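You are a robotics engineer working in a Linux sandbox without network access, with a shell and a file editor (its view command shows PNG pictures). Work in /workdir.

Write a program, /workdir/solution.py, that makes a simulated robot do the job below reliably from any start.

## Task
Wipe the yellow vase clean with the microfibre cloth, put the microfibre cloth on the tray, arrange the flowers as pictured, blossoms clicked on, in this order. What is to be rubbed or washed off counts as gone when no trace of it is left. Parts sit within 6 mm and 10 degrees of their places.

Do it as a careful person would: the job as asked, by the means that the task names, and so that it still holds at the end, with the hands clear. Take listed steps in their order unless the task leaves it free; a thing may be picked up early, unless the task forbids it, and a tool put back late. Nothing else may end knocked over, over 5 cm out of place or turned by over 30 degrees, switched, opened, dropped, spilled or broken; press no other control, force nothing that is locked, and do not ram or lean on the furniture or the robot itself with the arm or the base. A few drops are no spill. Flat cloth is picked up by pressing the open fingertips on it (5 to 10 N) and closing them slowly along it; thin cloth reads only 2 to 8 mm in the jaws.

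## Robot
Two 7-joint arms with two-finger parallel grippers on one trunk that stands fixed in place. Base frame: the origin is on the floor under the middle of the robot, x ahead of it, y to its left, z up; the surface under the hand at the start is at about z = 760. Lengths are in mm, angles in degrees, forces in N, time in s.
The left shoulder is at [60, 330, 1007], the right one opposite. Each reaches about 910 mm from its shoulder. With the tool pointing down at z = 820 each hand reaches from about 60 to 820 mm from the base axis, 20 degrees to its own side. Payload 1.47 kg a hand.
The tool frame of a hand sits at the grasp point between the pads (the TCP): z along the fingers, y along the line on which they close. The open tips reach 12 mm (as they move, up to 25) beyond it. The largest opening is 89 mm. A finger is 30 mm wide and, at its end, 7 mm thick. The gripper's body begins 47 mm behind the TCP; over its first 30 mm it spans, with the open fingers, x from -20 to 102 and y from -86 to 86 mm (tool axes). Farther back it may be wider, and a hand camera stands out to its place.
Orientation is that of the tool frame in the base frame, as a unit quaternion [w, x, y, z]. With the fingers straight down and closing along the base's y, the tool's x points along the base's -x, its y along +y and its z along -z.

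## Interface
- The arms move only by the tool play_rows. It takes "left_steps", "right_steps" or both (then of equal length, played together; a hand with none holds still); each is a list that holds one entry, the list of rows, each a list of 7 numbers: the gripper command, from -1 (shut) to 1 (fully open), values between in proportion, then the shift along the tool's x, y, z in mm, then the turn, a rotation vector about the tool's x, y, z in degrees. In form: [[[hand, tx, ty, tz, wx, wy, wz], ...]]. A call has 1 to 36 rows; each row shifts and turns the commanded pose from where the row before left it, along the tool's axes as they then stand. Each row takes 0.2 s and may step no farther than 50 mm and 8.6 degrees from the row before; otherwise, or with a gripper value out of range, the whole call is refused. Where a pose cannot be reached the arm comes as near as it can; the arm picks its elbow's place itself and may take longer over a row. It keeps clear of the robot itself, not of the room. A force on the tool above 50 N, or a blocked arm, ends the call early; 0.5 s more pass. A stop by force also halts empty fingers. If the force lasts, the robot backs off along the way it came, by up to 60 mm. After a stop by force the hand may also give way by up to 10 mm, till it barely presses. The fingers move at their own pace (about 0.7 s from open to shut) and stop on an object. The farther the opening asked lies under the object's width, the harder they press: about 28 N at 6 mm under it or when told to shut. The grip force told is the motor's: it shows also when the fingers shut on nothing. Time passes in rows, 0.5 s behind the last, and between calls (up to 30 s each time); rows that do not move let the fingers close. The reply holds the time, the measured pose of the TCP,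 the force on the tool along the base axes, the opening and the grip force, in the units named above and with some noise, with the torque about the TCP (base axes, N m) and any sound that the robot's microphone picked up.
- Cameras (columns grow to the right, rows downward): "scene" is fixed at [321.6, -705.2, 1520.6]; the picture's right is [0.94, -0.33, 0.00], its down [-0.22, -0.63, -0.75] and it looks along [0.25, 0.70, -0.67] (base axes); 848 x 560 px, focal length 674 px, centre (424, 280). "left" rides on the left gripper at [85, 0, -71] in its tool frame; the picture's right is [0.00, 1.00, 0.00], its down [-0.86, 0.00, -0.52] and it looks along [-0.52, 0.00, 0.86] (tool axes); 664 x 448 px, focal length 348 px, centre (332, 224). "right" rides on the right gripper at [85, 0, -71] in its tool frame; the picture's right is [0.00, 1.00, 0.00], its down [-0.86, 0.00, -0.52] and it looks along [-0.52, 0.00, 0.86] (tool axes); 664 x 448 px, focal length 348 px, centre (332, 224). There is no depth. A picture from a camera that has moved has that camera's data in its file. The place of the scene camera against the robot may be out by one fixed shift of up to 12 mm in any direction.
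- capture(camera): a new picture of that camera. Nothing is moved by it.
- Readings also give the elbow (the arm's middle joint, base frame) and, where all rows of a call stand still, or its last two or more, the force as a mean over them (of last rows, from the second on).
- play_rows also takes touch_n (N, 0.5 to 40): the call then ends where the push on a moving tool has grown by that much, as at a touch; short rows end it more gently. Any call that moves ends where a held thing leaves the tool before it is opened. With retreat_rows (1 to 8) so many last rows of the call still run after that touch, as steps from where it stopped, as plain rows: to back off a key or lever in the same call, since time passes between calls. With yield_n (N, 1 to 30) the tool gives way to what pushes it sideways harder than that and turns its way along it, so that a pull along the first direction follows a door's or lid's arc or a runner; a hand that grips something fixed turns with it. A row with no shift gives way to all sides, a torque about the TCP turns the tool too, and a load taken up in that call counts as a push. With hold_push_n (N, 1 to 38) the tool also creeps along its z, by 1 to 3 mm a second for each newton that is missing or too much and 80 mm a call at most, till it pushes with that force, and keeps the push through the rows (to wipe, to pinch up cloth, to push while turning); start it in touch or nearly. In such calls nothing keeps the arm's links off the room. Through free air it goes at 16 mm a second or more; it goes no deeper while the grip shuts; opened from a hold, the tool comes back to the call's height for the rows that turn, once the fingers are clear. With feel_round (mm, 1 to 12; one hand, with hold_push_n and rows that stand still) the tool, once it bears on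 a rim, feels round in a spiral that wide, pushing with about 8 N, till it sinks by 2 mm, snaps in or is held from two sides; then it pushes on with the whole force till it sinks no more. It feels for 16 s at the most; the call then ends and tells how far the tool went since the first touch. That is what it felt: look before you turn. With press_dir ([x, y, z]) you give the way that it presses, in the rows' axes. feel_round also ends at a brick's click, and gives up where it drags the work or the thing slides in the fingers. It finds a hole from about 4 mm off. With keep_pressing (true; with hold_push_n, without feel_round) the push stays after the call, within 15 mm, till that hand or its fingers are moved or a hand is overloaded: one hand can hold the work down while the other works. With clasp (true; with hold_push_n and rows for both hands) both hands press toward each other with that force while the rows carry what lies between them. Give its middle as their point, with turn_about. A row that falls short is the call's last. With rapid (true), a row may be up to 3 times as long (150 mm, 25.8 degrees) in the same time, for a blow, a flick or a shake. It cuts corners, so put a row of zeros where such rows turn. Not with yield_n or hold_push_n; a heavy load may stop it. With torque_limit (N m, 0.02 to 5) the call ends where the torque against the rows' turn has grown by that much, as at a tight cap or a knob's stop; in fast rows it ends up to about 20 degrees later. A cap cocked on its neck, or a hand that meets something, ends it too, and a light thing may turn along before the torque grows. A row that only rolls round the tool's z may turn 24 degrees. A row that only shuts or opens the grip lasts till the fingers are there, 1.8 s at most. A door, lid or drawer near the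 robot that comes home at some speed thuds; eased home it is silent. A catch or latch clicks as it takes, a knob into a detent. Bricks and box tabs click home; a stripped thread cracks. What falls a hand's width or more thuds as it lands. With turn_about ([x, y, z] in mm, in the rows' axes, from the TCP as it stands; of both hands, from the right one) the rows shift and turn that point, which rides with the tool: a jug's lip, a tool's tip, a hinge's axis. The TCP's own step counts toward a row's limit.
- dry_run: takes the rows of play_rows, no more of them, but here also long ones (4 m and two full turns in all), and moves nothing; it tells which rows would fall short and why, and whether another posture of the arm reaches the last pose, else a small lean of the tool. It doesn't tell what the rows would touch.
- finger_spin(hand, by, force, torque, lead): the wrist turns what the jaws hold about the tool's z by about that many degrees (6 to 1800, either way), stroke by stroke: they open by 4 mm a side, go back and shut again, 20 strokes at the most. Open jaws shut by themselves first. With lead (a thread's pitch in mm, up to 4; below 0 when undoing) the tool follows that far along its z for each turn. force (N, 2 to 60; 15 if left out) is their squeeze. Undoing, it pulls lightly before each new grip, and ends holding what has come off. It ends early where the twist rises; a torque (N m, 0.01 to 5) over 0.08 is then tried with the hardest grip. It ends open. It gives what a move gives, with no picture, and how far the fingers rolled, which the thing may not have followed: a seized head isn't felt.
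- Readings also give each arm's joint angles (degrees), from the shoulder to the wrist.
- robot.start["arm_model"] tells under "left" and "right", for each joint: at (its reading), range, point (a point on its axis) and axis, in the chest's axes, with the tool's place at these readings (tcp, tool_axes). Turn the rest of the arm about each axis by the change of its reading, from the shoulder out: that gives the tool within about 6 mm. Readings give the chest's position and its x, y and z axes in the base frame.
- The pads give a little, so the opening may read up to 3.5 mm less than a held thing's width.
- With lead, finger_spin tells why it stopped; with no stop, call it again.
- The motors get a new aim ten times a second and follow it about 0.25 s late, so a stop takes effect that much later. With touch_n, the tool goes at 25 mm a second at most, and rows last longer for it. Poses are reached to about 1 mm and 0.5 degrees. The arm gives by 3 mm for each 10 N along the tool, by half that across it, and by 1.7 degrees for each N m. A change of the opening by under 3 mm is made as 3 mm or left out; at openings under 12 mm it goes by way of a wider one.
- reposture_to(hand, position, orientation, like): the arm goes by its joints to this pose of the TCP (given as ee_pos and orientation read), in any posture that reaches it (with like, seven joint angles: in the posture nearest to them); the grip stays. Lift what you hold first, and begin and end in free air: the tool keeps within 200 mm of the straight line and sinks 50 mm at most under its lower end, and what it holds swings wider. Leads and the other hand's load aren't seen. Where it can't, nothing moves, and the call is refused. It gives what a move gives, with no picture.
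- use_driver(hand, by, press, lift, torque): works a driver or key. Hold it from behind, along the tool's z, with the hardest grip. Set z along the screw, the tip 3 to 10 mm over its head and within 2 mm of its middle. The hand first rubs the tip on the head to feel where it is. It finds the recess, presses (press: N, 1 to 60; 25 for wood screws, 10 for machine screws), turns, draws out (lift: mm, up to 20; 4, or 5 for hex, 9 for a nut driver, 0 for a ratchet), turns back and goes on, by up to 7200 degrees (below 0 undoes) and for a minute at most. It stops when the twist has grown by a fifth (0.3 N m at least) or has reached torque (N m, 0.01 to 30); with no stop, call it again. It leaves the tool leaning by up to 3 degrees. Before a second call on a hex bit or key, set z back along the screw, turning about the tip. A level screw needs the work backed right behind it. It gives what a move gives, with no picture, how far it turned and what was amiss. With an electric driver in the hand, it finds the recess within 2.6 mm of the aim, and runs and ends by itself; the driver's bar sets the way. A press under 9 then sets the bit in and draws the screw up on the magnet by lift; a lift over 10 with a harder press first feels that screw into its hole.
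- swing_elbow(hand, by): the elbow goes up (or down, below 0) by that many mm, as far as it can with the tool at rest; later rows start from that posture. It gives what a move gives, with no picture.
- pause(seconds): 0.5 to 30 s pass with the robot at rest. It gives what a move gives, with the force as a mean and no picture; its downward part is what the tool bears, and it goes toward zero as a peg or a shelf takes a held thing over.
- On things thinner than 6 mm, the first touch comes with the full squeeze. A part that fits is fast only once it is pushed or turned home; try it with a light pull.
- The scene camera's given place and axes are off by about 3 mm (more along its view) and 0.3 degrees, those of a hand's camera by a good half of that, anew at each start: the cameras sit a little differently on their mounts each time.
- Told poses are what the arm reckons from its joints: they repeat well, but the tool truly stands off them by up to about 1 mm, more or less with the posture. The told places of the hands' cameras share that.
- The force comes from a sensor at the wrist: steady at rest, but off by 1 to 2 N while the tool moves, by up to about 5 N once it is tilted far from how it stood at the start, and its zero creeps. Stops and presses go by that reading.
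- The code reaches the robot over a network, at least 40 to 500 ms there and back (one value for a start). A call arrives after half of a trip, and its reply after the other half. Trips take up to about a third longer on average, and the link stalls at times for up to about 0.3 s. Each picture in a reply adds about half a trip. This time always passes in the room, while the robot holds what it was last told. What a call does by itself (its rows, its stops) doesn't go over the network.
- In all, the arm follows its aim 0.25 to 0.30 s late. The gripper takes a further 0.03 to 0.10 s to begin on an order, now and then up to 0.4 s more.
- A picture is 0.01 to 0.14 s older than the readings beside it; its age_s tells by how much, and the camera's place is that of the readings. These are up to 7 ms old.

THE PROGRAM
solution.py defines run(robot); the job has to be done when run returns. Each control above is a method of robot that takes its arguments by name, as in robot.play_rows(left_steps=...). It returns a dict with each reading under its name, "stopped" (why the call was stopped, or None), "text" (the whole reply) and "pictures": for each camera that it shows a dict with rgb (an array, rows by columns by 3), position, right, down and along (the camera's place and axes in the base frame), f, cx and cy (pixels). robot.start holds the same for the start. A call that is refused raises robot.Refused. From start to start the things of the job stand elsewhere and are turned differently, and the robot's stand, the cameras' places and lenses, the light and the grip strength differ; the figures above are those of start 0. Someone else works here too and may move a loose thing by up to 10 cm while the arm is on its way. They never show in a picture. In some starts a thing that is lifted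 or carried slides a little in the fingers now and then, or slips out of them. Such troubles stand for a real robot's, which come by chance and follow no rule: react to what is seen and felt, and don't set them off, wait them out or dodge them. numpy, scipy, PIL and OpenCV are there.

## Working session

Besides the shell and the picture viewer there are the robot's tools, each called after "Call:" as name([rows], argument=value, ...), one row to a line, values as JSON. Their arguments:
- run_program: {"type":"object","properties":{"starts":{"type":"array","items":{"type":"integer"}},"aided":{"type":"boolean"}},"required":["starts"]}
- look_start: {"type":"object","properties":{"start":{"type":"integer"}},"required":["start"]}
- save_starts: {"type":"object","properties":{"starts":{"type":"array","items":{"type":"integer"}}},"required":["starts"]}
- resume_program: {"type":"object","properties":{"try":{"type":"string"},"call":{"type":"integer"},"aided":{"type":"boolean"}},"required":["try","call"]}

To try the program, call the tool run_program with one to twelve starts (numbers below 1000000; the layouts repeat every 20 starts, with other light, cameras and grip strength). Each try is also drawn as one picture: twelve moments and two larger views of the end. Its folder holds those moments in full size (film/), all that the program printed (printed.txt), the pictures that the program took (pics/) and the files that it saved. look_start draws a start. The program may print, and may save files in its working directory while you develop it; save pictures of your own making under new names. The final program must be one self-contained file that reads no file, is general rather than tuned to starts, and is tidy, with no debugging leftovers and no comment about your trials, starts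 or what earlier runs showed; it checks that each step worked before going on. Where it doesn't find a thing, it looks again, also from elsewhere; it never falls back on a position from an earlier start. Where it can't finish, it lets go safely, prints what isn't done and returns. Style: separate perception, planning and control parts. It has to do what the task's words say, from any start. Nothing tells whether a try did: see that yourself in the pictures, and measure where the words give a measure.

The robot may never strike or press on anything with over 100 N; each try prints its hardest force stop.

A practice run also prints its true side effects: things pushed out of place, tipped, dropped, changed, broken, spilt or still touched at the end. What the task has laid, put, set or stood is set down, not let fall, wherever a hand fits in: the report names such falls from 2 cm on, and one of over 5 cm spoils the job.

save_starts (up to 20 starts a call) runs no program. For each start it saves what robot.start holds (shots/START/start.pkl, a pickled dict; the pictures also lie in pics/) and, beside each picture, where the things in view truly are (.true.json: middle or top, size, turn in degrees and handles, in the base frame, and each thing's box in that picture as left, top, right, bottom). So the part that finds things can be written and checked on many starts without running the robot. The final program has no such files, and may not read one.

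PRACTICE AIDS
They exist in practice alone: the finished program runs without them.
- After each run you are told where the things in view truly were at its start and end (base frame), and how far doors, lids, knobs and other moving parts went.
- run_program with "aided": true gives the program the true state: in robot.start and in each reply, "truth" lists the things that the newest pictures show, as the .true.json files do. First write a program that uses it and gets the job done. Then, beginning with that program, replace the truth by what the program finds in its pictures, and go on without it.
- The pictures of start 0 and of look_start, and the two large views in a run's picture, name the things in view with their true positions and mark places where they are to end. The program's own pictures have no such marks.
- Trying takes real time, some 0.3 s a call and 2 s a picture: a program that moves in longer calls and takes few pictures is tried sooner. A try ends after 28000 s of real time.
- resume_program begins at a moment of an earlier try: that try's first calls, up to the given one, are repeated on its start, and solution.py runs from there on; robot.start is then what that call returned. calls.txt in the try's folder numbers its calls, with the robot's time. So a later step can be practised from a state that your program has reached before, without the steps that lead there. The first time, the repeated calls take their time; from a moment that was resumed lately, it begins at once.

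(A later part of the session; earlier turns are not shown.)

View /workdir/v/m.png

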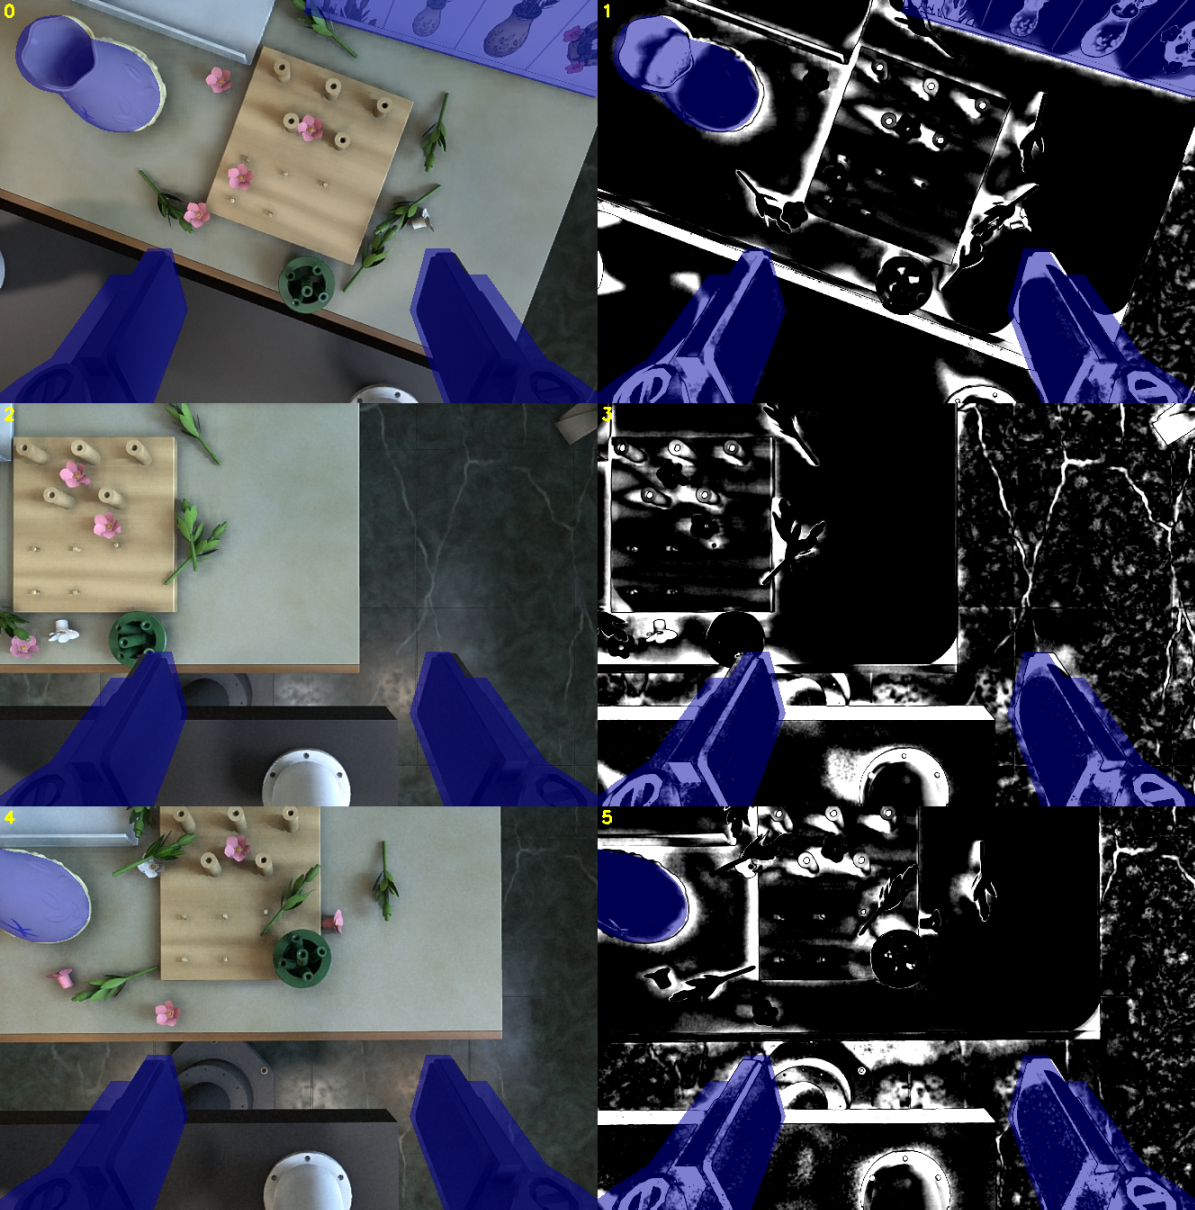

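```bash
cd /workdir; wc -l src/*.py; cat src/a_head.py src/b_shapes.py
```

```text
   145 src/a_head.py
   115 src/b_shapes.py
   555 src/c_see.py
   218 src/d_plan.py
   438 src/e_scene.py
   131 src/f_arm.py
   145 src/g_cell.py
   432 src/h_job.py
  2179 total
"""Wipe the yellow vase, put the cloth on the tray and build the oleander posy.

The file has four parts: the shapes of the things and of the robot, perception
(pictures to poses), planning (poses to joint angles and paths) and control
(moves, skills and the job). Lengths are in mm, angles in degrees, forces in N.
A pose is a 4 x 4 matrix in the base frame; most functions take stacks of them.
"""
import copy
import itertools
import math
from dataclasses import dataclass, field, replace

import cv2
import numpy as np
from scipy import ndimage
from scipy.optimize import least_squares
from scipy.sparse import csgraph
from scipy.spatial.transform import Rotation


class Trouble(Exception):
    """A step did not work out; the caller may look again and retry."""


class Lost(Trouble):
    """A thing is not where it was thought to be, so the table has to be looked over again."""


# =============================================================================
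# Geometry
# =============================================================================
X, Y, Z = np.eye(3)


def norm(v):
    return np.linalg.norm(v, axis=-1)


def unit(v):
    v = np.asarray(v, float)
    return v / np.maximum(norm(v), 1e-9)[..., None]


def dot(a, b):
    return np.sum(np.multiply(a, b), axis=-1)


def heading(azimuth, elevation=0.0):
    """Unit vectors with the given azimuth and elevation."""
    a, e = np.broadcast_arrays(np.radians(azimuth), np.radians(elevation))
    return np.stack([np.cos(a) * np.cos(e), np.sin(a) * np.cos(e), np.sin(e)], -1)


def azimuth_of(v):
    return np.degrees(np.arctan2(v[..., 1], v[..., 0]))


def angle_between(a, b):
    return np.degrees(np.arccos(np.clip(dot(unit(a), unit(b)), -1, 1)))


def wrap(angle, period=360.0):
    return (angle + period / 2) % period - period / 2


def pose(position=(0, 0, 0), axes=np.eye(3)):
    position, axes = np.asarray(position, float), np.asarray(axes, float)
    out = np.zeros(np.broadcast_shapes(position.shape[:-1], axes.shape[:-2]) + (4, 4))
    out[..., :3, :3], out[..., :3, 3], out[..., 3, 3] = axes, position, 1.0
    return out


def turn(axis, angle):
    """Poses turned about an axis through the origin."""
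    vector = np.radians(np.asarray(angle, float))[..., None] * unit(axis)
    axes = Rotation.from_rotvec(vector.reshape(-1, 3)).as_matrix()
    return pose(axes=axes.reshape(vector.shape[:-1] + (3, 3)))


def frame(position, z, x=None):
    """Poses with the given z axis and with x as near as can be to the given one."""
    z = unit(z)
    if x is None:
        x = np.where(np.abs(z[..., 2:]) > 0.8, X, Z)
    y = unit(np.cross(z, x))
    return pose(position, np.stack(np.broadcast_arrays(np.cross(y, z), y, z), -1))


def origin(t):
    return t[..., :3, 3]


def axis_of(t, index=2):
    return t[..., :3, index]


def inverse(t):
    axes = np.swapaxes(t[..., :3, :3], -1, -2)
    return pose(-np.einsum("...ij,...j->...i", axes, origin(t)), axes)


def carry(t, points):
    """Points given in the frames t, in the base frame."""
    points = np.asarray(points, float)
    if points.ndim == 1:
        return t[..., :3, :3] @ points + origin(t)
    return points @ np.swapaxes(t[..., :3, :3], -1, -2) + origin(t)[..., None, :]


def shifted(t, offset):
    """The poses moved by an offset along the base axes."""
    return pose(offset) @ t


def backed(t, distance):
    """Tool poses drawn back along their fingers."""
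    return t @ pose(-np.multiply.outer(distance, Z))


def turn_between(a, b):
    """Rotation vector from pose a to pose b, in a's axes."""
    return Rotation.from_matrix(a[:3, :3].T @ b[:3, :3]).as_rotvec(degrees=True)


def nearest(poses, reference):
    """The pose of the stack that is turned least from the reference."""
    return poses[np.sum(poses[:, :3, :3] * reference[:3, :3], axis=(1, 2)).argmax()]


def blend(a, b, count):
    """Poses in equal steps along the straight way from a to b, both included."""
    share = np.linspace(0, 1, count + 1)[:, None]
    axes = a[:3, :3] @ Rotation.from_rotvec(share * turn_between(a, b), degrees=True).as_matrix()
    return pose(origin(a) + share * (origin(b) - origin(a)), axes)


def grid(*values):
    """All combinations of the values, as one flat array for each of them."""
    return [g.ravel().astype(float) for g in np.meshgrid(*values, indexing="ij")]


def ring(radius, height, count=16):
    return radius * heading(np.arange(count) * 360.0 / count) + height * Z


# =============================================================================
# Shapes of the things and of the hand
# =============================================================================
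TABLE_Z = 760.0

VASE_HEIGHTS = (0, 10, 25, 45, 60, 75, 90, 105, 120, 130, 144)
VASE_RADII = (28, 38, 47, 51.5, 50, 46, 40, 34, 31, 31.5, 36)
VASE_RIM_WIDTHS = (62, 80)

HOLDER_SEAT = 122.0          # height of the seated holder's underside in the vase
HOLDER_YAW = 45.0            # the leaflet shows the tubes on the diagonals ...
VASE_FRONT = 174.0           # ... of a vase whose marked side has this azimuth
# Mouths of the five tubes in the holder's frame, the middle one first; z points out.
HOLDER_MOUTHS = frame(
    np.vstack([56.0 * Z, ring(25.5, 33.7, 4)]),
    np.vstack([Z, heading(np.arange(4) * 90.0, 70.0)]))

# A sprig's frame sits at the end of its stem, with z toward the peg.
SPRIG_LENGTH = 118.0
SPRIG_SINKS = 30.0
BUD_TOP, BUD_WIDTH = 111.0, 11.0

# A blossom's frame sits at the mouth of its tube, with z toward the petals and x to a petal's tip.
PETAL = np.array([(4.6, 0, 17), (6.1, 4.4, 16), (9.1, 7.5, 17.3), (12.8, 7.9, 20), (16.1, 5, 21.4), (18.1, 0, 22.8),
                  (15.8, -3.8, 23.5), (12, -6.8, 24), (7.5, -7.3, 22.5), (5.1, -4.6, 18)])
PETAL_HEIGHT = 22.0
PEG_SINKS = 7.0

# The frames of the stand, the tray and the leaflet sit on the table, with x away from their front.
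STAND_SIZE = np.array([240.0, 220.0, 12.0])
STAND_SOCKETS = np.array([(90, 70, 40), (90, 0, 40), (90, -70, 40), (32, 35, 40), (32, -35, 40)], float)
STAND_PEGS = np.array([(-32, 71, 22), (-32, 19, 22), (-32, -34, 22), (-88, 71, 22), (-88, 19, 22)], float)
TRAY_SIZE, TRAY_RIM = np.array([363.0, 270.0, 5.0]), 30.0
LEAFLET_FACE = np.array([(-94, -210, 3), (-94, 210, 3), (38, 210, 265), (38, -210, 265)], float)
CLOTH_HEIGHT, CLOTH_RADIUS = 25.0, 62.0
BOTTLE_RADIUS, BOTTLE_HEIGHT = 38.0, 246.0

# Rods (two ends and a radius) that fill each kind of part, and the height of its middle.
BLOSSOM_RODS = [(5 * Z, 13 * Z, 6.5)] + [(19 * Z, tip, 6.0) for tip in ring(12.3, 20, 5)]
PART_RODS = {
    "holder": [(12 * Z, carry(mouth, -5 * Z), 6.5) for mouth in HOLDER_MOUTHS]
    + [(a, b, 12.0) for a, b in zip(ring(27, 14, 8), np.roll(ring(27, 14, 8), 1, 0))],
    "sprig": [(2 * Z, 48 * Z, 2.5), (63 * Z, 84 * Z, 16.0), (102 * Z, 112 * Z, 6.0)],
    "pink": BLOSSOM_RODS,
    "white": BLOSSOM_RODS,
    "cloth": [(0 * Z, 0 * Z, CLOTH_RADIUS)],
}
PART_MIDDLES = {"holder": 28.0, "sprig": 59.0, "pink": 12.0, "white": 12.0}

SIDES = ("left", "right")
FULL_OPENING = 88.8
FINGER_BALLS = 23
CAMERA_IN_TOOL = pose([85.0, 0.0, -71.0], np.array(
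    [[0, 1, 0], [-0.8552, 0, -0.5183], [-0.5183, 0, 0.8552]]).T)


@dataclass(eq=False)
class Part:
    """A part at a pose; score tells how clearly it was seen."""
    kind: str
    place: np.ndarray
    score: float = 1.0

    def middle(self):
        return carry(self.place, PART_MIDDLES[self.kind] * Z)

    def rods(self):
        return [(carry(self.place, a), carry(self.place, b), radius) for a, b, radius in PART_RODS[self.kind]]

    def balls(self):
        return np.array([(*centre, radius) for a, b, radius in self.rods()
                         for centre in np.linspace(a, b, int(norm(b - a) / max(radius, 7)) + 1)])


def finger_reach(opening):
    """How far the fingertips stand beyond the TCP."""
    return float(np.interp(opening, (0, 12, 30, 55, 72, 89), (24, 25, 24.5, 22, 18.5, 12)))


def hand_balls(opening):
    """Balls (x, y, z, radius) that fill the hand, in the tool frame; the fingers come first."""
    half, tip = opening / 2, finger_reach(opening)
    knuckle = np.array([0, np.interp(opening, (0, 30, 55, 89), (43, 56, 66, 76)),
                        np.interp(opening, (0, 30, 55, 89), (-45, -47, -53, -66)), 13])
    hinge = np.array([0, half + 11, tip - 44, 13])
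    finger = [(x, half + 3.3, tip - z, 3.3) for x in (-12.3, -6, 0, 6, 12.3) for z in (3.3, 9)]
    finger += [(x, half + 6.3, tip - z, 6.5) for x in (-9.3, 0, 9.3) for z in (18, 27, 36)]
    finger += [hinge + (x, 0, 0, -3) for x in (-7, 7)] + [(hinge + knuckle) / 2, knuckle]
    body = [(3, y, z, r) for y in (-27, 0, 27) for z, r in ((-68, 33), (-100, 37), (-130, 39))]
    camera = [(92, 0, -82, 27), (65, 0, -105, 15), (-46, 0, -92, 24), (-46, 0, -110, 24)]
    wrist = [(0, 0, -165, 50), (0, 45, -165, 20), (0, 0, -210, 55), (0, 0, -250, 58)]
    finger = np.array(finger, float)
    return np.vstack([finger, finger * (1, -1, 1, 1), body, camera, wrist])


def ball_pieces(balls):
    """Convex pieces around balls, given as rows of a centre and a radius."""
    corners = 1.08 * np.vstack([ring(1.0, 0.0, 8), ring(0.7, 0.7, 6), ring(0.7, -0.7, 6), Z, -Z])
    return [ball[:3] + ball[3] * corners for ball in balls]


def finger_pieces(opening):
    """Convex pieces that cover the fingers as the hand's camera sees them, in the tool frame."""
    half, tip = opening / 2, finger_reach(opening)
    hinge, _, knuckle = ball_pieces(hand_balls(opening)[FINGER_BALLS - 3:FINGER_BALLS])
    pieces = [np.stack(grid((-15.5, 15.5), (half - 0.7, half + thick), (tip - start, tip - end)), 1)
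              for thick, start, end in ((7.5, -0.5, 15), (13.5, 12, 50))]
    pieces.append(np.vstack([hinge, knuckle]))
    return pieces + [piece * (1, -1, 1) for piece in pieces]


def vase_radius(height):
    return np.interp(height, VASE_HEIGHTS, VASE_RADII)
```

```bash
cd /workdir; cat src/c_see.py
```

```text
# =============================================================================
# Perception: pictures, colours and the fitting of shapes
# =============================================================================
def ramp(values, low, high):
    return np.clip((values - low) / (high - low), 0, 1)


def above_neighbours(values, size):
    """The values less the median of so many pixels around."""
    values = values - np.median(values[::8, ::8])
    steps = np.clip(128 + 70 * values, 0, 255).astype(np.uint8)
    return values - (cv2.medianBlur(steps, size) - 127.5) / 70


def colour_map(name, logs):
    """How much each pixel looks like the named colour; a step of 1 is a clear edge.

    Lamps and daylight change the warmth of a surface, but hardly its tint.
    """
    red, blue, light = logs[..., 0] - logs[..., 1], logs[..., 2] - logs[..., 1], logs.mean(2)
    tint, warmth = 0.85 * red + 0.5 * blue, 0.5 * red - 0.85 * blue
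    green = ramp(tint, -0.14, -0.5)
    plain = ramp(np.abs(tint + 0.05), 0.3, 0.15) * ramp(light, 3.7, 4.2)

    def above_usual(values):
        usual = np.median(values[::4, ::4][plain[::4, ::4] > 0.5 * plain.max()])
        return plain * np.maximum(values - usual + 0.7, 0)

    makers = {
        "green": lambda: green,
        "leaf": lambda: green * ramp(warmth, 0.0, 0.14),
        "holder": lambda: green * ramp(warmth, 0.3, 0.15),
        "cloth": lambda: ramp(red, -0.7, -0.9) * ramp(blue, 0.0, -0.1),
        "pink": lambda: ramp(np.minimum(tint, red + 0.7 * blue), 0.06, 0.28),
        "blue": lambda: ramp(blue, 0.2, 0.5),
        "stain": lambda: ramp(above_neighbours(tint + 0.5 * blue, 25), 0.02, 0.2),
        "odd": lambda: ramp(np.abs(above_neighbours(light, 61)), 0.08, 0.3) * ramp(np.abs(tint + 0.05), 0.25, 0.15),
        "gold": lambda: ramp(warmth, 0.25, 0.7) * ramp(red, 0.0, 0.15),
        "light": lambda: 1.5 * light,
        "shade": lambda: 3.5 * light,
        "white": lambda: above_usual(2 * light - 5 * warmth + 12 * tint),
        "yellow": lambda: above_usual(1.5 * light + 2 * warmth - 12 * tint),
        "wood": lambda: above_usual(7 * np.minimum(warmth, 0.4) + 6 * tint + 0.5 * light),
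        "pale": lambda: above_usual(1.5 * light - 5 * warmth),
    }
    return makers[name]().astype(np.float32)


class View:
    """A picture with its camera; what the given convex pieces cover counts as unseen."""

    def __init__(self, picture, pieces):
        self.position, self.focal = np.array(picture["position"], float), float(picture["f"])
        self.axes = unit([picture["right"], picture["down"], picture["along"]])
        lens = np.array([[self.focal, 0, picture["cx"] - 0.5], [0, self.focal, picture["cy"] - 0.5], [0, 0, 1]])
        self.matrix = lens @ np.hstack([self.axes, -self.axes @ self.position[:, None]])
        self.logs = np.log(cv2.GaussianBlur(picture["rgb"].astype(np.float32), (0, 0), 0.7) + 8)
        self.hidden, self.maps, self.masked = np.zeros(self.logs.shape[:2], np.uint8), {}, {}
        for piece in pieces:
            self._hide(piece)

    def _hide(self, points):
        pixels, depths = self.project(points)
        if (depths > 20).sum() > 2:
            cv2.fillConvexPoly(self.hidden, cv2.convexHull(pixels[depths > 20].round().astype(np.int32)), 1)

    def without(self, pieces):
        """The same view with what the convex pieces cover unseen too."""
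        view = copy.copy(self)
        view.hidden, view.masked = self.hidden.copy(), {}
        for piece in pieces:
            view._hide(piece)
        return view

    def within(self, place):
        """The same view for things that are given in the frame of that place."""
        view = copy.copy(self)
        view.position, view.axes = carry(inverse(place), self.position), self.axes @ place[:3, :3]
        view.matrix = self.matrix @ place
        return view

    def project(self, points):
        """Pixels and depths of points."""
        scaled = points @ self.matrix[:, :3].T + self.matrix[:, 3]
        return scaled[..., :2] / np.maximum(scaled[..., 2:], 1), scaled[..., 2]

    def frames(self, points, margin=0.0):
        """Whether the points lie in the picture, or within so many mm of it."""
        pixels, depths = self.project(points)
        half = np.array(self.hidden.shape[::-1]) / 2
        excess = (np.abs(pixels - half) - half).max(-1)
        return (depths > 20) & (excess * depths < margin * self.focal)

    def sample(self, colour, places, points):
        """The colour map at the points of a thing at each of the places; NaN where unseen."""
        if colour not in self.maps:
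            self.maps[colour] = colour_map(colour, self.logs)
        if colour not in self.masked:
            self.masked[colour] = np.where(self.hidden, np.float32("nan"), self.maps[colour])
        matrices = (self.matrix @ places).astype(np.float32)
        across, down, depth = (matrices[:, i, :3] @ points.T.astype(np.float32) + matrices[:, i, 3:]
                               for i in range(3))
        scale = 1 / np.maximum(depth, 1)
        return cv2.remap(self.masked[colour], across * scale, down * scale, cv2.INTER_LINEAR,
                         borderValue=float("nan"))

    def outline(self, place, pieces, covers, width):
        """Points just inside and outside the joint outline of convex pieces, in the thing's frame."""
        hulls, rims = [], []
        for piece in [*pieces, *covers]:
            pixels = self.project(carry(place, piece))[0]
            order = cv2.convexHull(pixels.astype(np.float32), returnPoints=False)[:, 0]
            order = np.append(order, order[0])
            sides = np.diff(pixels[order], axis=0)
            normals = unit(sides[:, ::-1] * (1, -1))
            hulls.append((normals, dot(normals, pixels[order[:-1]])))
            run = np.append(0, np.cumsum(norm(sides)))
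            stops = np.arange(0.5, int(np.clip(run[-1] / 3, 6, 70))) * run[-1] / int(np.clip(run[-1] / 3, 6, 70))
            points = np.stack([np.interp(stops, run, c) for c in piece[order].T], 1)
            rims.append((points, normals[np.searchsorted(run, stops) - 1]))
        inner, outer = [], []
        for own, (points, normals) in enumerate(rims[:len(pieces)]):
            pixels, depths = self.project(carry(place, points))
            free = np.ones(len(points), bool)
            for other, (facing, offsets) in enumerate(hulls):
                if other != own:
                    free &= ((pixels + width * normals) @ facing.T - offsets).max(1) > 0.5 * width
            steps = (normals * (width * depths / self.focal)[:, None]) @ self.axes[:2] @ place[:3, :3]
            inner.append((points - steps)[free])
            outer.append((points + steps)[free])
        return np.vstack([*inner, pieces[0][:1]]), np.vstack([*outer, pieces[0][:1]])


@dataclass
class Cue:
    """Points of a thing that show more of a colour than their partners, or than a half."""
    colour: str
    inner: np.ndarray
    outer: np.ndarray = None
    weight: float = 1.0
    either_way: bool = False


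@dataclass
class Look:
    """How a thing shows in pictures: by the outline of its convex pieces and by further cues."""
    colour: str
    pieces: list
    cues: list = field(default_factory=list)
    covers: list = field(default_factory=list)
    reach: float = 60.0
    edge: float = 0.0  # how much any step in brightness along the outline counts

    def cues_in(self, view, place, width):
        inner, outer = view.outline(place, self.pieces, self.covers, width)
        cues = [Cue(self.colour, inner, outer), Cue("shade", inner, outer, self.edge, True)]
        return [cue for cue in cues + self.cues if cue.weight]


def agreement(views, cues, places, reach=60.0):
    """How well each of the places agrees with the views, up to about 0.7; cues has a list for each view."""
    total, weight = np.zeros(len(places)), np.full(len(places), 1e-6)
    for view, listed in zip(views, cues):
        shown = np.flatnonzero(view.frames(origin(places), reach))
        for cue in listed:
            weight += 0.2 * cue.weight / len(views)
            for part in (shown[i:i + 20000] for i in range(0, len(shown), 20000)):
                steps = view.sample(cue.colour, places[part], cue.inner)
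                if cue.outer is None:
                    steps = 2 * steps - 1
                else:
                    steps = steps - view.sample(cue.colour, places[part], cue.outer)
                if cue.either_way:
                    steps = np.abs(steps) - 0.1
                known = np.isfinite(steps)
                total[part] += cue.weight * np.tanh(1.2 * np.where(known, steps, 0)).mean(1)
                weight[part] += cue.weight * (0.1 + 0.9 * known.mean(1))
    return total / weight


def nudges(changes):
    """Poses for rows of a shift and a rotation vector."""
    return pose(changes[..., :3], Rotation.from_rotvec(changes[..., 3:], degrees=True).as_matrix())


def match(views, look, place):
    """How well the views agree with a thing at that place."""
    return float(agreement(views, [look.cues_in(view, place, 1.5) for view in views], place[None], np.inf)[0])


def fit(views, look, place, spread, pivot=0.0, across=None, stiffness=0.01,
        widths=(4, 3, 2.5, 2, 1.5, 1.5, 1, 1, 1, 1)):
    """The pose near the given one that agrees best with the views, and that agreement.

    spread tells how far the pose may be off: shifts and turns along its own axes (or with y
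    toward across), about the point at pivot on its z axis. Widths are the cues' sizes in
    pixels, round by round.
    """
    views = [view for view in views if view.frames(carry(place, pivot * Z), look.reach)]
    if not views:
        return place, 0.0
    random = np.random.default_rng(0)
    spread = np.array(spread, float)
    sideways = axis_of(place, 0) if across is None else np.cross(across, axis_of(place))
    before = frame(carry(place, pivot * Z), axis_of(place), sideways)
    after = inverse(before) @ place
    mean, scatter = np.zeros(6), np.eye(6)
    for width in widths:
        cues = [look.cues_in(view, before @ nudges(mean * spread) @ after, width) for view in views]
        trials = random.multivariate_normal(mean, scatter, 150) * (spread > 0)
        scores = agreement(views, cues, before @ nudges(trials * spread) @ after, np.inf)
        best = trials[np.argsort(stiffness * dot(trials, trials) - scores)[:15]]
        scatter = 0.3 * scatter + 0.7 * (best - mean).T @ (best - mean) / len(best)
        mean = best.mean(0)
    place = before @ nudges(mean * spread) @ after
    return place, match(views, look, place)


def leading(places, scores, count, apart, points=np.zeros((1, 3))):
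    """Indices of the best places whose given points keep apart."""
    order, chosen = np.argsort(-scores)[:4000], []
    spots = carry(places[order], points)
    while len(order) and len(chosen) < count:
        chosen.append(order[0])
        distances = norm(spots - spots[0]).mean(1)
        order, spots = order[distances > apart], spots[distances > apart]
    return chosen


def search(views, cues, places, count, apart, reach=60.0, **options):
    """The best of many places, by cues that are alike in all views."""
    scores = agreement(views, [cues] * len(views), places, reach)
    return places[leading(places, scores, count, apart, **options)]


# =============================================================================
# Perception: how the things look
# =============================================================================
def rod(radius, low, high):
    return np.vstack([ring(radius, low), ring(radius, high)])


def along(*heights):
    return np.multiply.outer(np.array(heights, float), Z)


def slab(size, low, high):
    return np.stack(grid((-size[0] / 2, size[0] / 2), (-size[1] / 2, size[1] / 2), (low, high)), 1)


def border(corners, width, count=8):
    """Points within and beyond the sides of a flat, upright-cornered outline."""
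    share = np.linspace(0.1, 0.9, count)[:, None]
    inner, outer = [], []
    for a, b in zip(corners, np.roll(corners, 1, 0)):
        out = width * unit((a + b) / 2 - corners.mean(0))
        inner.append(a + share * (b - a) - out)
        outer.append(a + share * (b - a) + out)
    return np.vstack(inner), np.vstack(outer)


def top_corners(size):
    return np.array([(-1, -1, 2), (-1, 1, 2), (1, 1, 2), (1, -1, 2)]) * size / 2


def hole_cue(mouths, radius, weight, depth=0.0):
    """Dark holes in lighter rings."""
    return Cue("light", carry(mouths, ring(radius, 0.0, 8)).reshape(-1, 3),
               carry(mouths, ring(0.3 * radius, -depth, 8)).reshape(-1, 3), weight)


def blossom_look(colour, edge):
    centre = Cue("gold", ring(1.2, 17.7, 8), ring(5.5, 17.7, 8), 0.35)
    return Look(colour, [TUBE, *carry(turn(Z, np.arange(5) * 72.0), PETAL)], [centre], reach=15, edge=edge)


TUBE = rod(6, 0, 17)
STEM = rod(2.25, 0, 52)
BUD = np.vstack([ring(2.5, 93), rod(BUD_WIDTH / 2, 99, BUD_TOP)])
PEG = rod(2.8, BUD_TOP, SPRIG_LENGTH)
LEAVES = np.vstack([ring(2.5, 44), ring(14, 62), ring(18, 80), ring(17, 97)])
SPRIG_BODY = Cue("green", np.vstack([along(5, 15, 25, 35, 45, 55, 65, 75, 85, 102, 108, 114),
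                                    ring(5, 64, 4), ring(6, 74, 4)]), weight=0.6)
SPRIG_LOOK = Look("green", [STEM, BUD, PEG], [SPRIG_BODY], [LEAVES])
BLOSSOM_LOOKS = {"pink": blossom_look("pink", 0.0), "white": blossom_look("white", 0.6)}
HOLDER_LOOK = Look("green", [rod(38, 21, 25), rod(28, 0, 21), *carry(HOLDER_MOUTHS, rod(6.2, -25, 0))],
                   [hole_cue(HOLDER_MOUTHS, 4.8, 1.0, 1.5),
                    Cue("light", ring(28.5, 25, 24), ring(24.5, 25, 24), 0.3)], reach=20)
VASE_LOOK = Look("yellow", [np.vstack([ring(r, h, 32) for r, h in zip(VASE_RADII[i:j], VASE_HEIGHTS[i:j])])
                            for i, j in ((0, 7), (6, 9), (8, 11))], reach=20)
STAND_LOOK = Look("wood", [slab(STAND_SIZE, 0, STAND_SIZE[2])], [hole_cue(pose(STAND_SOCKETS), 7, 0.6)], reach=100)
TRAY_LOOK = Look("pale", [slab(TRAY_SIZE, 0, TRAY_SIZE[2])] + [
    slab(size, 0, TRAY_RIM) + (x, y, 0) for size, x, y in (
        ((4, TRAY_SIZE[1]), -179.5, 0), ((4, TRAY_SIZE[1]), 179.5, 0), ((TRAY_SIZE[0], 4), 0, 133))], reach=150)
LEAFLET_LOOK = Look("pale", [LEAFLET_FACE], reach=200)
BOTTLE_LOOK = Look("blue", [rod(BOTTLE_RADIUS - 3, 8, 130)], reach=40)
PART_LOOKS = {"holder": HOLDER_LOOK, "sprig": SPRIG_LOOK, **BLOSSOM_LOOKS}
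# In the hand or in the vase, a sprig stands before the holder's colder green.
RAISED_LOOKS = {**PART_LOOKS, "sprig": Look("leaf", [STEM, BUD, PEG], [replace(SPRIG_BODY, colour="leaf", weight=0.3)],
                                            [LEAVES], edge=0.5)}
BUD_LOOK = Look("leaf", [BUD, PEG], reach=120, edge=0.8)
FLAT = (1, 1, 0, 0, 0, 1)


# =============================================================================
# Perception: finding the things
# =============================================================================
FAINT, CLEAR = 0.18, 0.3  # agreements that make a thing worth a closer look, and that confirm it


def spots(step, around=None, radius=150.0):
    """Points at the table's height, all over the reach of the arms or around a point."""
    if around is None:
        return np.stack(grid(np.arange(120, 1050, step), np.arange(-700, 560, step), [TABLE_Z]), 1)
    span = np.arange(-radius, radius + 1, step)
    return np.stack(grid(span + around[0], span + around[1], [TABLE_Z]), 1)


def turned(points, turns):
    """Every one of the turns at every one of the points."""
    return (pose(points)[:, None] @ turns).reshape(-1, 4, 4)


def coloured(views, colour, points, least):
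    """Those of the points that show the colour in most views."""
    return points[agreement(views, [[Cue(colour, np.zeros((1, 3)))]] * len(views), pose(points), 0.0) > least]


def best_fit(views, look, places, spread, **options):
    """The best fit from several starts, and its agreement."""
    return max((fit(views, look, place, spread, **options) for place in places),
               key=lambda found: found[1], default=(None, 0.0))


def find_flat(views, look, corners, yaws):
    """A board, tray or sheet with the given corners."""
    cue = Cue(look.colour, *border(corners, 18))
    starts = search(views, [cue], turned(spots(22), turn(Z, yaws)), 3, 60, look.reach, points=corners)
    place, score = best_fit(views, look, starts, np.multiply(FLAT, (14, 14, 0, 0, 0, 6)),
                            widths=(12, 10, 8, 6, 5, 4, 3, 2, 2, 1.5), stiffness=0.002)
    return place, score


def find_stand(views):
    place, _ = find_flat(views, STAND_LOOK, top_corners(STAND_SIZE), np.arange(0, 90, 10))
    return best_fit(views, STAND_LOOK, place @ turn(Z, np.arange(4) * 90.0), (6, 6, 0, 0, 0, 2))


def find_tray(views):
    place, _ = find_flat(views, TRAY_LOOK, top_corners(TRAY_SIZE), np.arange(0, 180, 10))
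    return best_fit(views, TRAY_LOOK, place @ turn(Z, (0, 180)), (5, 5, 0, 0, 0, 1.5))


def find_leaflet(views):
    return find_flat(views, LEAFLET_LOOK, LEAFLET_FACE, np.arange(-60, 61, 10))


def find_bottle(views):
    starts = search(views, [Cue("blue", rod(20, 20, 110))], pose(spots(15)), 1, 50)
    return best_fit(views, BOTTLE_LOOK, starts, (12, 12, 0, 0, 0, 0), widths=(8, 6, 4, 3, 2, 2))


def find_cloth(views):
    """The middle of the cloth on the table, and how large it is against the folded one."""
    points = coloured(views, "cloth", spots(5) + 20 * Z, 0.0)
    if len(points) < 10:
        return None, 0.0
    points = points[norm(points - np.median(points, 0)) < 2.2 * CLOTH_RADIUS]
    return points.mean(0) - 20 * Z, len(points) * 25 / (2 * CLOTH_RADIUS) ** 2


def find_vase(views, around=None):
    cues = [Cue("yellow", ring(28, 55, 12), ring(85, 10, 12)), Cue("yellow", ring(15, 95, 12), ring(85, 40, 12))]
    starts = search(views, cues, pose(spots(10, around)), 5, 40, 20.0)
    place, _ = best_fit(views, VASE_LOOK, starts, (12, 12, 0, 0, 0, 0), widths=(10, 8, 6, 4, 3, 2), stiffness=0.002)
    return fit(views, VASE_LOOK, place, (2, 2, 0, 0, 0, 0), widths=(2, 2, 1.5, 1.5, 1.5))


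def find_table(views):
    """The table's front right corner, with the top along its x and y."""
    front, side = np.outer(np.arange(30, 800, 30), Y), np.outer(np.arange(20, 330, 20), X)

    def edges(width):
        return [Cue("light", front + (width + 10) * X, front - width * X),
                Cue("light", side + width * Y, side - width * Y, 0.5)]

    corners = spots(20)
    place = search(views, edges(22), turned(corners[corners[:, 0] < 500], turn(Z, np.arange(-15, 16, 3))), 1, 1, 400)
    dx, dy, yaw = grid(np.arange(-24, 25, 3), np.arange(-24, 25, 3), np.arange(-3, 3.1, 0.5))
    return search(views, edges(5), place @ pose(np.outer(dx, X) + np.outer(dy, Y)) @ turn(Z, yaw), 1, 1, 400)[0]


@dataclass
class Ground:
    """The poses of what stands about on the table."""
    table: np.ndarray
    stand: np.ndarray
    tray: np.ndarray
    leaflet: np.ndarray
    bottle: np.ndarray

    @classmethod
    def find(cls, views):
        found = {"stand": find_stand(views), "tray": find_tray(views),
                 "leaflet": find_leaflet(views), "spray bottle": find_bottle(views)}
        for name, (_, score) in found.items():
            if score < (0.08 if name == "spray bottle" else 0.25):
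                raise Trouble(f"the {name} is not seen")
        return cls(find_table(views), *(place for place, _ in found.values()))

    def height(self, points, margin=0.0):
        """The height of the surface under the points, with the stand and the tray grown by a margin."""
        heights = np.full(np.shape(points)[:-1], TABLE_Z)
        for place, size in ((self.tray, TRAY_SIZE), (self.stand, STAND_SIZE)):
            inside = (np.abs(carry(inverse(place), points))[..., :2] < size[:2] / 2 + margin).all(-1)
            heights = np.where(inside, TABLE_Z + size[2], heights)
        return heights

    def open_spots(self, step, around=None, radius=150.0, margin=-15.0):
        """Points on the surfaces where a loose thing may lie; near an edge on both levels."""
        points = spots(step, around, radius)
        by_leaflet = carry(inverse(self.leaflet), points)
        points = points[(carry(inverse(self.table), points)[:, :2].min(1) > margin) & (points[:, 0] < 860)
                        & ((by_leaflet[:, 0] < LEAFLET_FACE[0, 0] - margin)
                           | (np.abs(by_leaflet[:, 1]) > LEAFLET_FACE[1, 1] + margin))]
        levels = [points * (1, 1, 0) + np.outer(self.height(points, edge), Z) for edge in (-20, 20)]
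        return np.unique(np.vstack(levels), axis=0)


def holder_finder(views, kind, points):
    """A search for the holder, upright or leaning, with its underside near one of the points."""
    places = pose(coloured(views, "green", points + 25 * Z, 0.0) - 25 * Z)
    rough = replace(PART_LOOKS[kind], cues=[])
    leans = np.vstack([[np.eye(4)], turn(heading(np.arange(0, 360, 45)), 12)])
    variants = (pose(25 * Z) @ leans[:, None] @ turn(Z, np.arange(0, 90, 10)) @ pose(-25 * Z)).reshape(-1, 4, 4)

    def best(views):
        starts = search(views, [Cue("holder", ring(32, 25), ring(46, 20))], places, 2, 30, 0.0)
        place, _ = best_fit(views, rough, starts, (5, 5, 6, 12, 12, 0), pivot=25, widths=(5, 4, 3, 3, 2, 2))
        if place is None:
            return None, 0.0
        starts = search(views, HOLDER_LOOK.cues, place @ variants, 4, 6, points=origin(HOLDER_MOUTHS))
        return best_fit(views, HOLDER_LOOK, starts, (2, 2, 3, 7, 7, 6), pivot=25)

    return best


def sprig_finder(views, kind, points):
    """A search for a sprig that stands or lies with its leaves over one of the points."""
    line = along(5, 15, 25, 35, 104, 112)
    cues = [SPRIG_BODY, Cue("green", np.vstack([line, line]), np.vstack([line + 10 * Y, line - 10 * Y]))]
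    postures = []
    for height, elevation, step in ((14, 8, 10), (28, 22, 10), (20, -19, 10), (64, 85, 60)):
        ways = frame(np.zeros(3), heading(np.arange(0, 360, step), elevation)) @ pose(-65 * Z)
        places = turned(coloured(views, "green", points + height * Z, 0.0), ways)
        postures.append(places[np.argsort(-agreement(views, [cues] * len(views), places))[:1500]])

    def best(views):
        starts = np.vstack([search(views, cues, places, 2, 15, points=along(0, 118)) for places in postures])
        starts = search(views, cues, starts, 6, 5, points=along(0, 118))
        return best_fit(views, PART_LOOKS[kind], starts, (5, 3, 4, 5, 7, 0), pivot=60)

    return best


def blossom_finder(views, colour, points):
    """A search for a blossom of that colour that stands or lies at one of the points."""
    look = PART_LOOKS[colour]
    upright = turn(Z, np.arange(0, 72, 12))
    tipped = frame(10.5 * Z, heading(np.arange(0, 360, 15), 21), Z) @ pose(-14 * Z)
    blob = [Cue(colour, np.vstack([ring(5, 14, 8), ring(10, 18, 8)]), ring(25, 12)),
            Cue("gold", ring(1.2, 16, 8), ring(6.5, 16, 8), 0.5)]
    if colour == "white":  # its shaded sides are darker than the table
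        blob.append(Cue("odd", blob[0].inner, ring(28, 12), 1.5))
    shape = [Cue(colour, np.vstack([ring(3, 3, 6), ring(3, 9, 6)]), np.vstack([ring(13, 3, 6), ring(9, -7, 6)])),
             Cue(colour, ring(13.5, 21.5, 15), ring(21, 24, 15)), *look.cues]
    places = pose(coloured(views, "odd" if colour == "white" else colour, points + 15 * Z, -0.2) - 15 * Z)

    def best(views):
        found = []
        for middle in origin(search(views, blob, places, 2 if colour == "pink" else 6, 15, 0.0)):
            near = points[norm(points - middle) < 13]
            for ways, tries, spread in ((upright, 1, (2.5, 2.5, 2, 3, 3, 14)), (tipped, 2, (2, 3, 3, 8, 4, 16))):
                starts = search(views, shape, turned(near, ways), tries, 7, 0.0, points=along(0, 22))
                found.append(best_fit(views, look, starts, spread, pivot=15))
        return max(found, key=lambda pair: pair[1], default=(None, 0.0))

    return best


def part_pieces(parts):
    """Convex pieces that cover the parts with a little to spare."""
    return [carry(part.place, piece + 2 * unit(piece - piece.mean(0)) + 2 * unit(piece * (1, 1, 0)))
            for part in parts for piece in (*PART_LOOKS[part.kind].pieces, *PART_LOOKS[part.kind].covers)]


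def blanked(views, pieces):
    return [view.without(pieces) for view in views]


def find_parts(views, kind, points, count):
    """Up to so many parts of a kind, the clearest first; each is blanked out before the next is looked for."""
    best = {"holder": holder_finder, "sprig": sprig_finder}.get(kind, blossom_finder)(views, kind, points)
    found = []
    for _ in range(count):
        part = Part(kind, *best(views))
        if part.score < FAINT:
            break
        if kind == "sprig" or all(norm(part.middle() - other.middle()) > 20 for other in found):
            found.append(part)
        views = blanked(views, part_pieces([part]))
    return found


def refit_part(views, part, size=1.0):
    """The part as the views show it near its pose."""
    spread = {"holder": (3, 3, 3, 4, 4, 5), "sprig": (3, 3, 3, 4, 4, 0)}.get(part.kind, (2.5, 2.5, 2.5, 4, 4, 8))
    return Part(part.kind, *fit(views, PART_LOOKS[part.kind], part.place, np.multiply(spread, size),
                                PART_MIDDLES[part.kind]))


@dataclass
class Mark:
    """A mark on the vase's wall: its middle and its half sizes, as azimuth and height."""
    azimuth: float
    height: float
    sweep: float
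    rise: float


def find_mark(views, vase, least):
    """The largest mark of at least so many mm2 on the vase, or None; and the azimuths that are seen well."""
    azimuths, heights = grid(np.arange(0, 360, 1.5), np.arange(24, 126, 1.5))
    points = origin(vase) + vase_radius(heights)[:, None] * heading(azimuths) + np.outer(heights, Z)
    slope = np.degrees(np.arctan((vase_radius(heights - 6) - vase_radius(heights + 6)) / 12))
    stain, best = np.zeros(len(points)), np.full(len(points), 0.3)
    for view in views:
        sight = view.position - points
        at_rim = points - origin(vase) + sight * ((VASE_HEIGHTS[-1] - heights) / sight[:, 2])[:, None]
        facing = dot(unit(sight), heading(azimuths, slope)) * (norm(at_rim[:, :2]) > VASE_RADII[-1] + 5)
        values = view.sample("stain", pose()[None], points)[0]
        better = (facing > best) & np.isfinite(values)
        stain[better], best[better] = values[better], facing[better]
    seen = (best > 0.3)[(heights > 55) & (heights < 100)].reshape(240, -1).mean(1) > 0.7
    marked = (stain > 0.5).reshape(240, -1)
    centre = 1.5 * ndimage.uniform_filter1d(marked.sum(1, float), 25, mode="wrap").argmax()
    offsets = wrap(azimuths - centre)
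    chosen = marked.ravel() & (np.abs(offsets) < 35)
    if 1.8 * chosen.sum() < least:
        return None, 1.5 * np.flatnonzero(seen)
    (left, right), (low, high) = (np.percentile(values[chosen], (2, 98)) for values in (offsets, heights))
    mark = Mark(centre + (left + right) / 2, (low + high) / 2, (right - left) / 2, (high - low) / 2)
    return mark, 1.5 * np.flatnonzero(seen)
```

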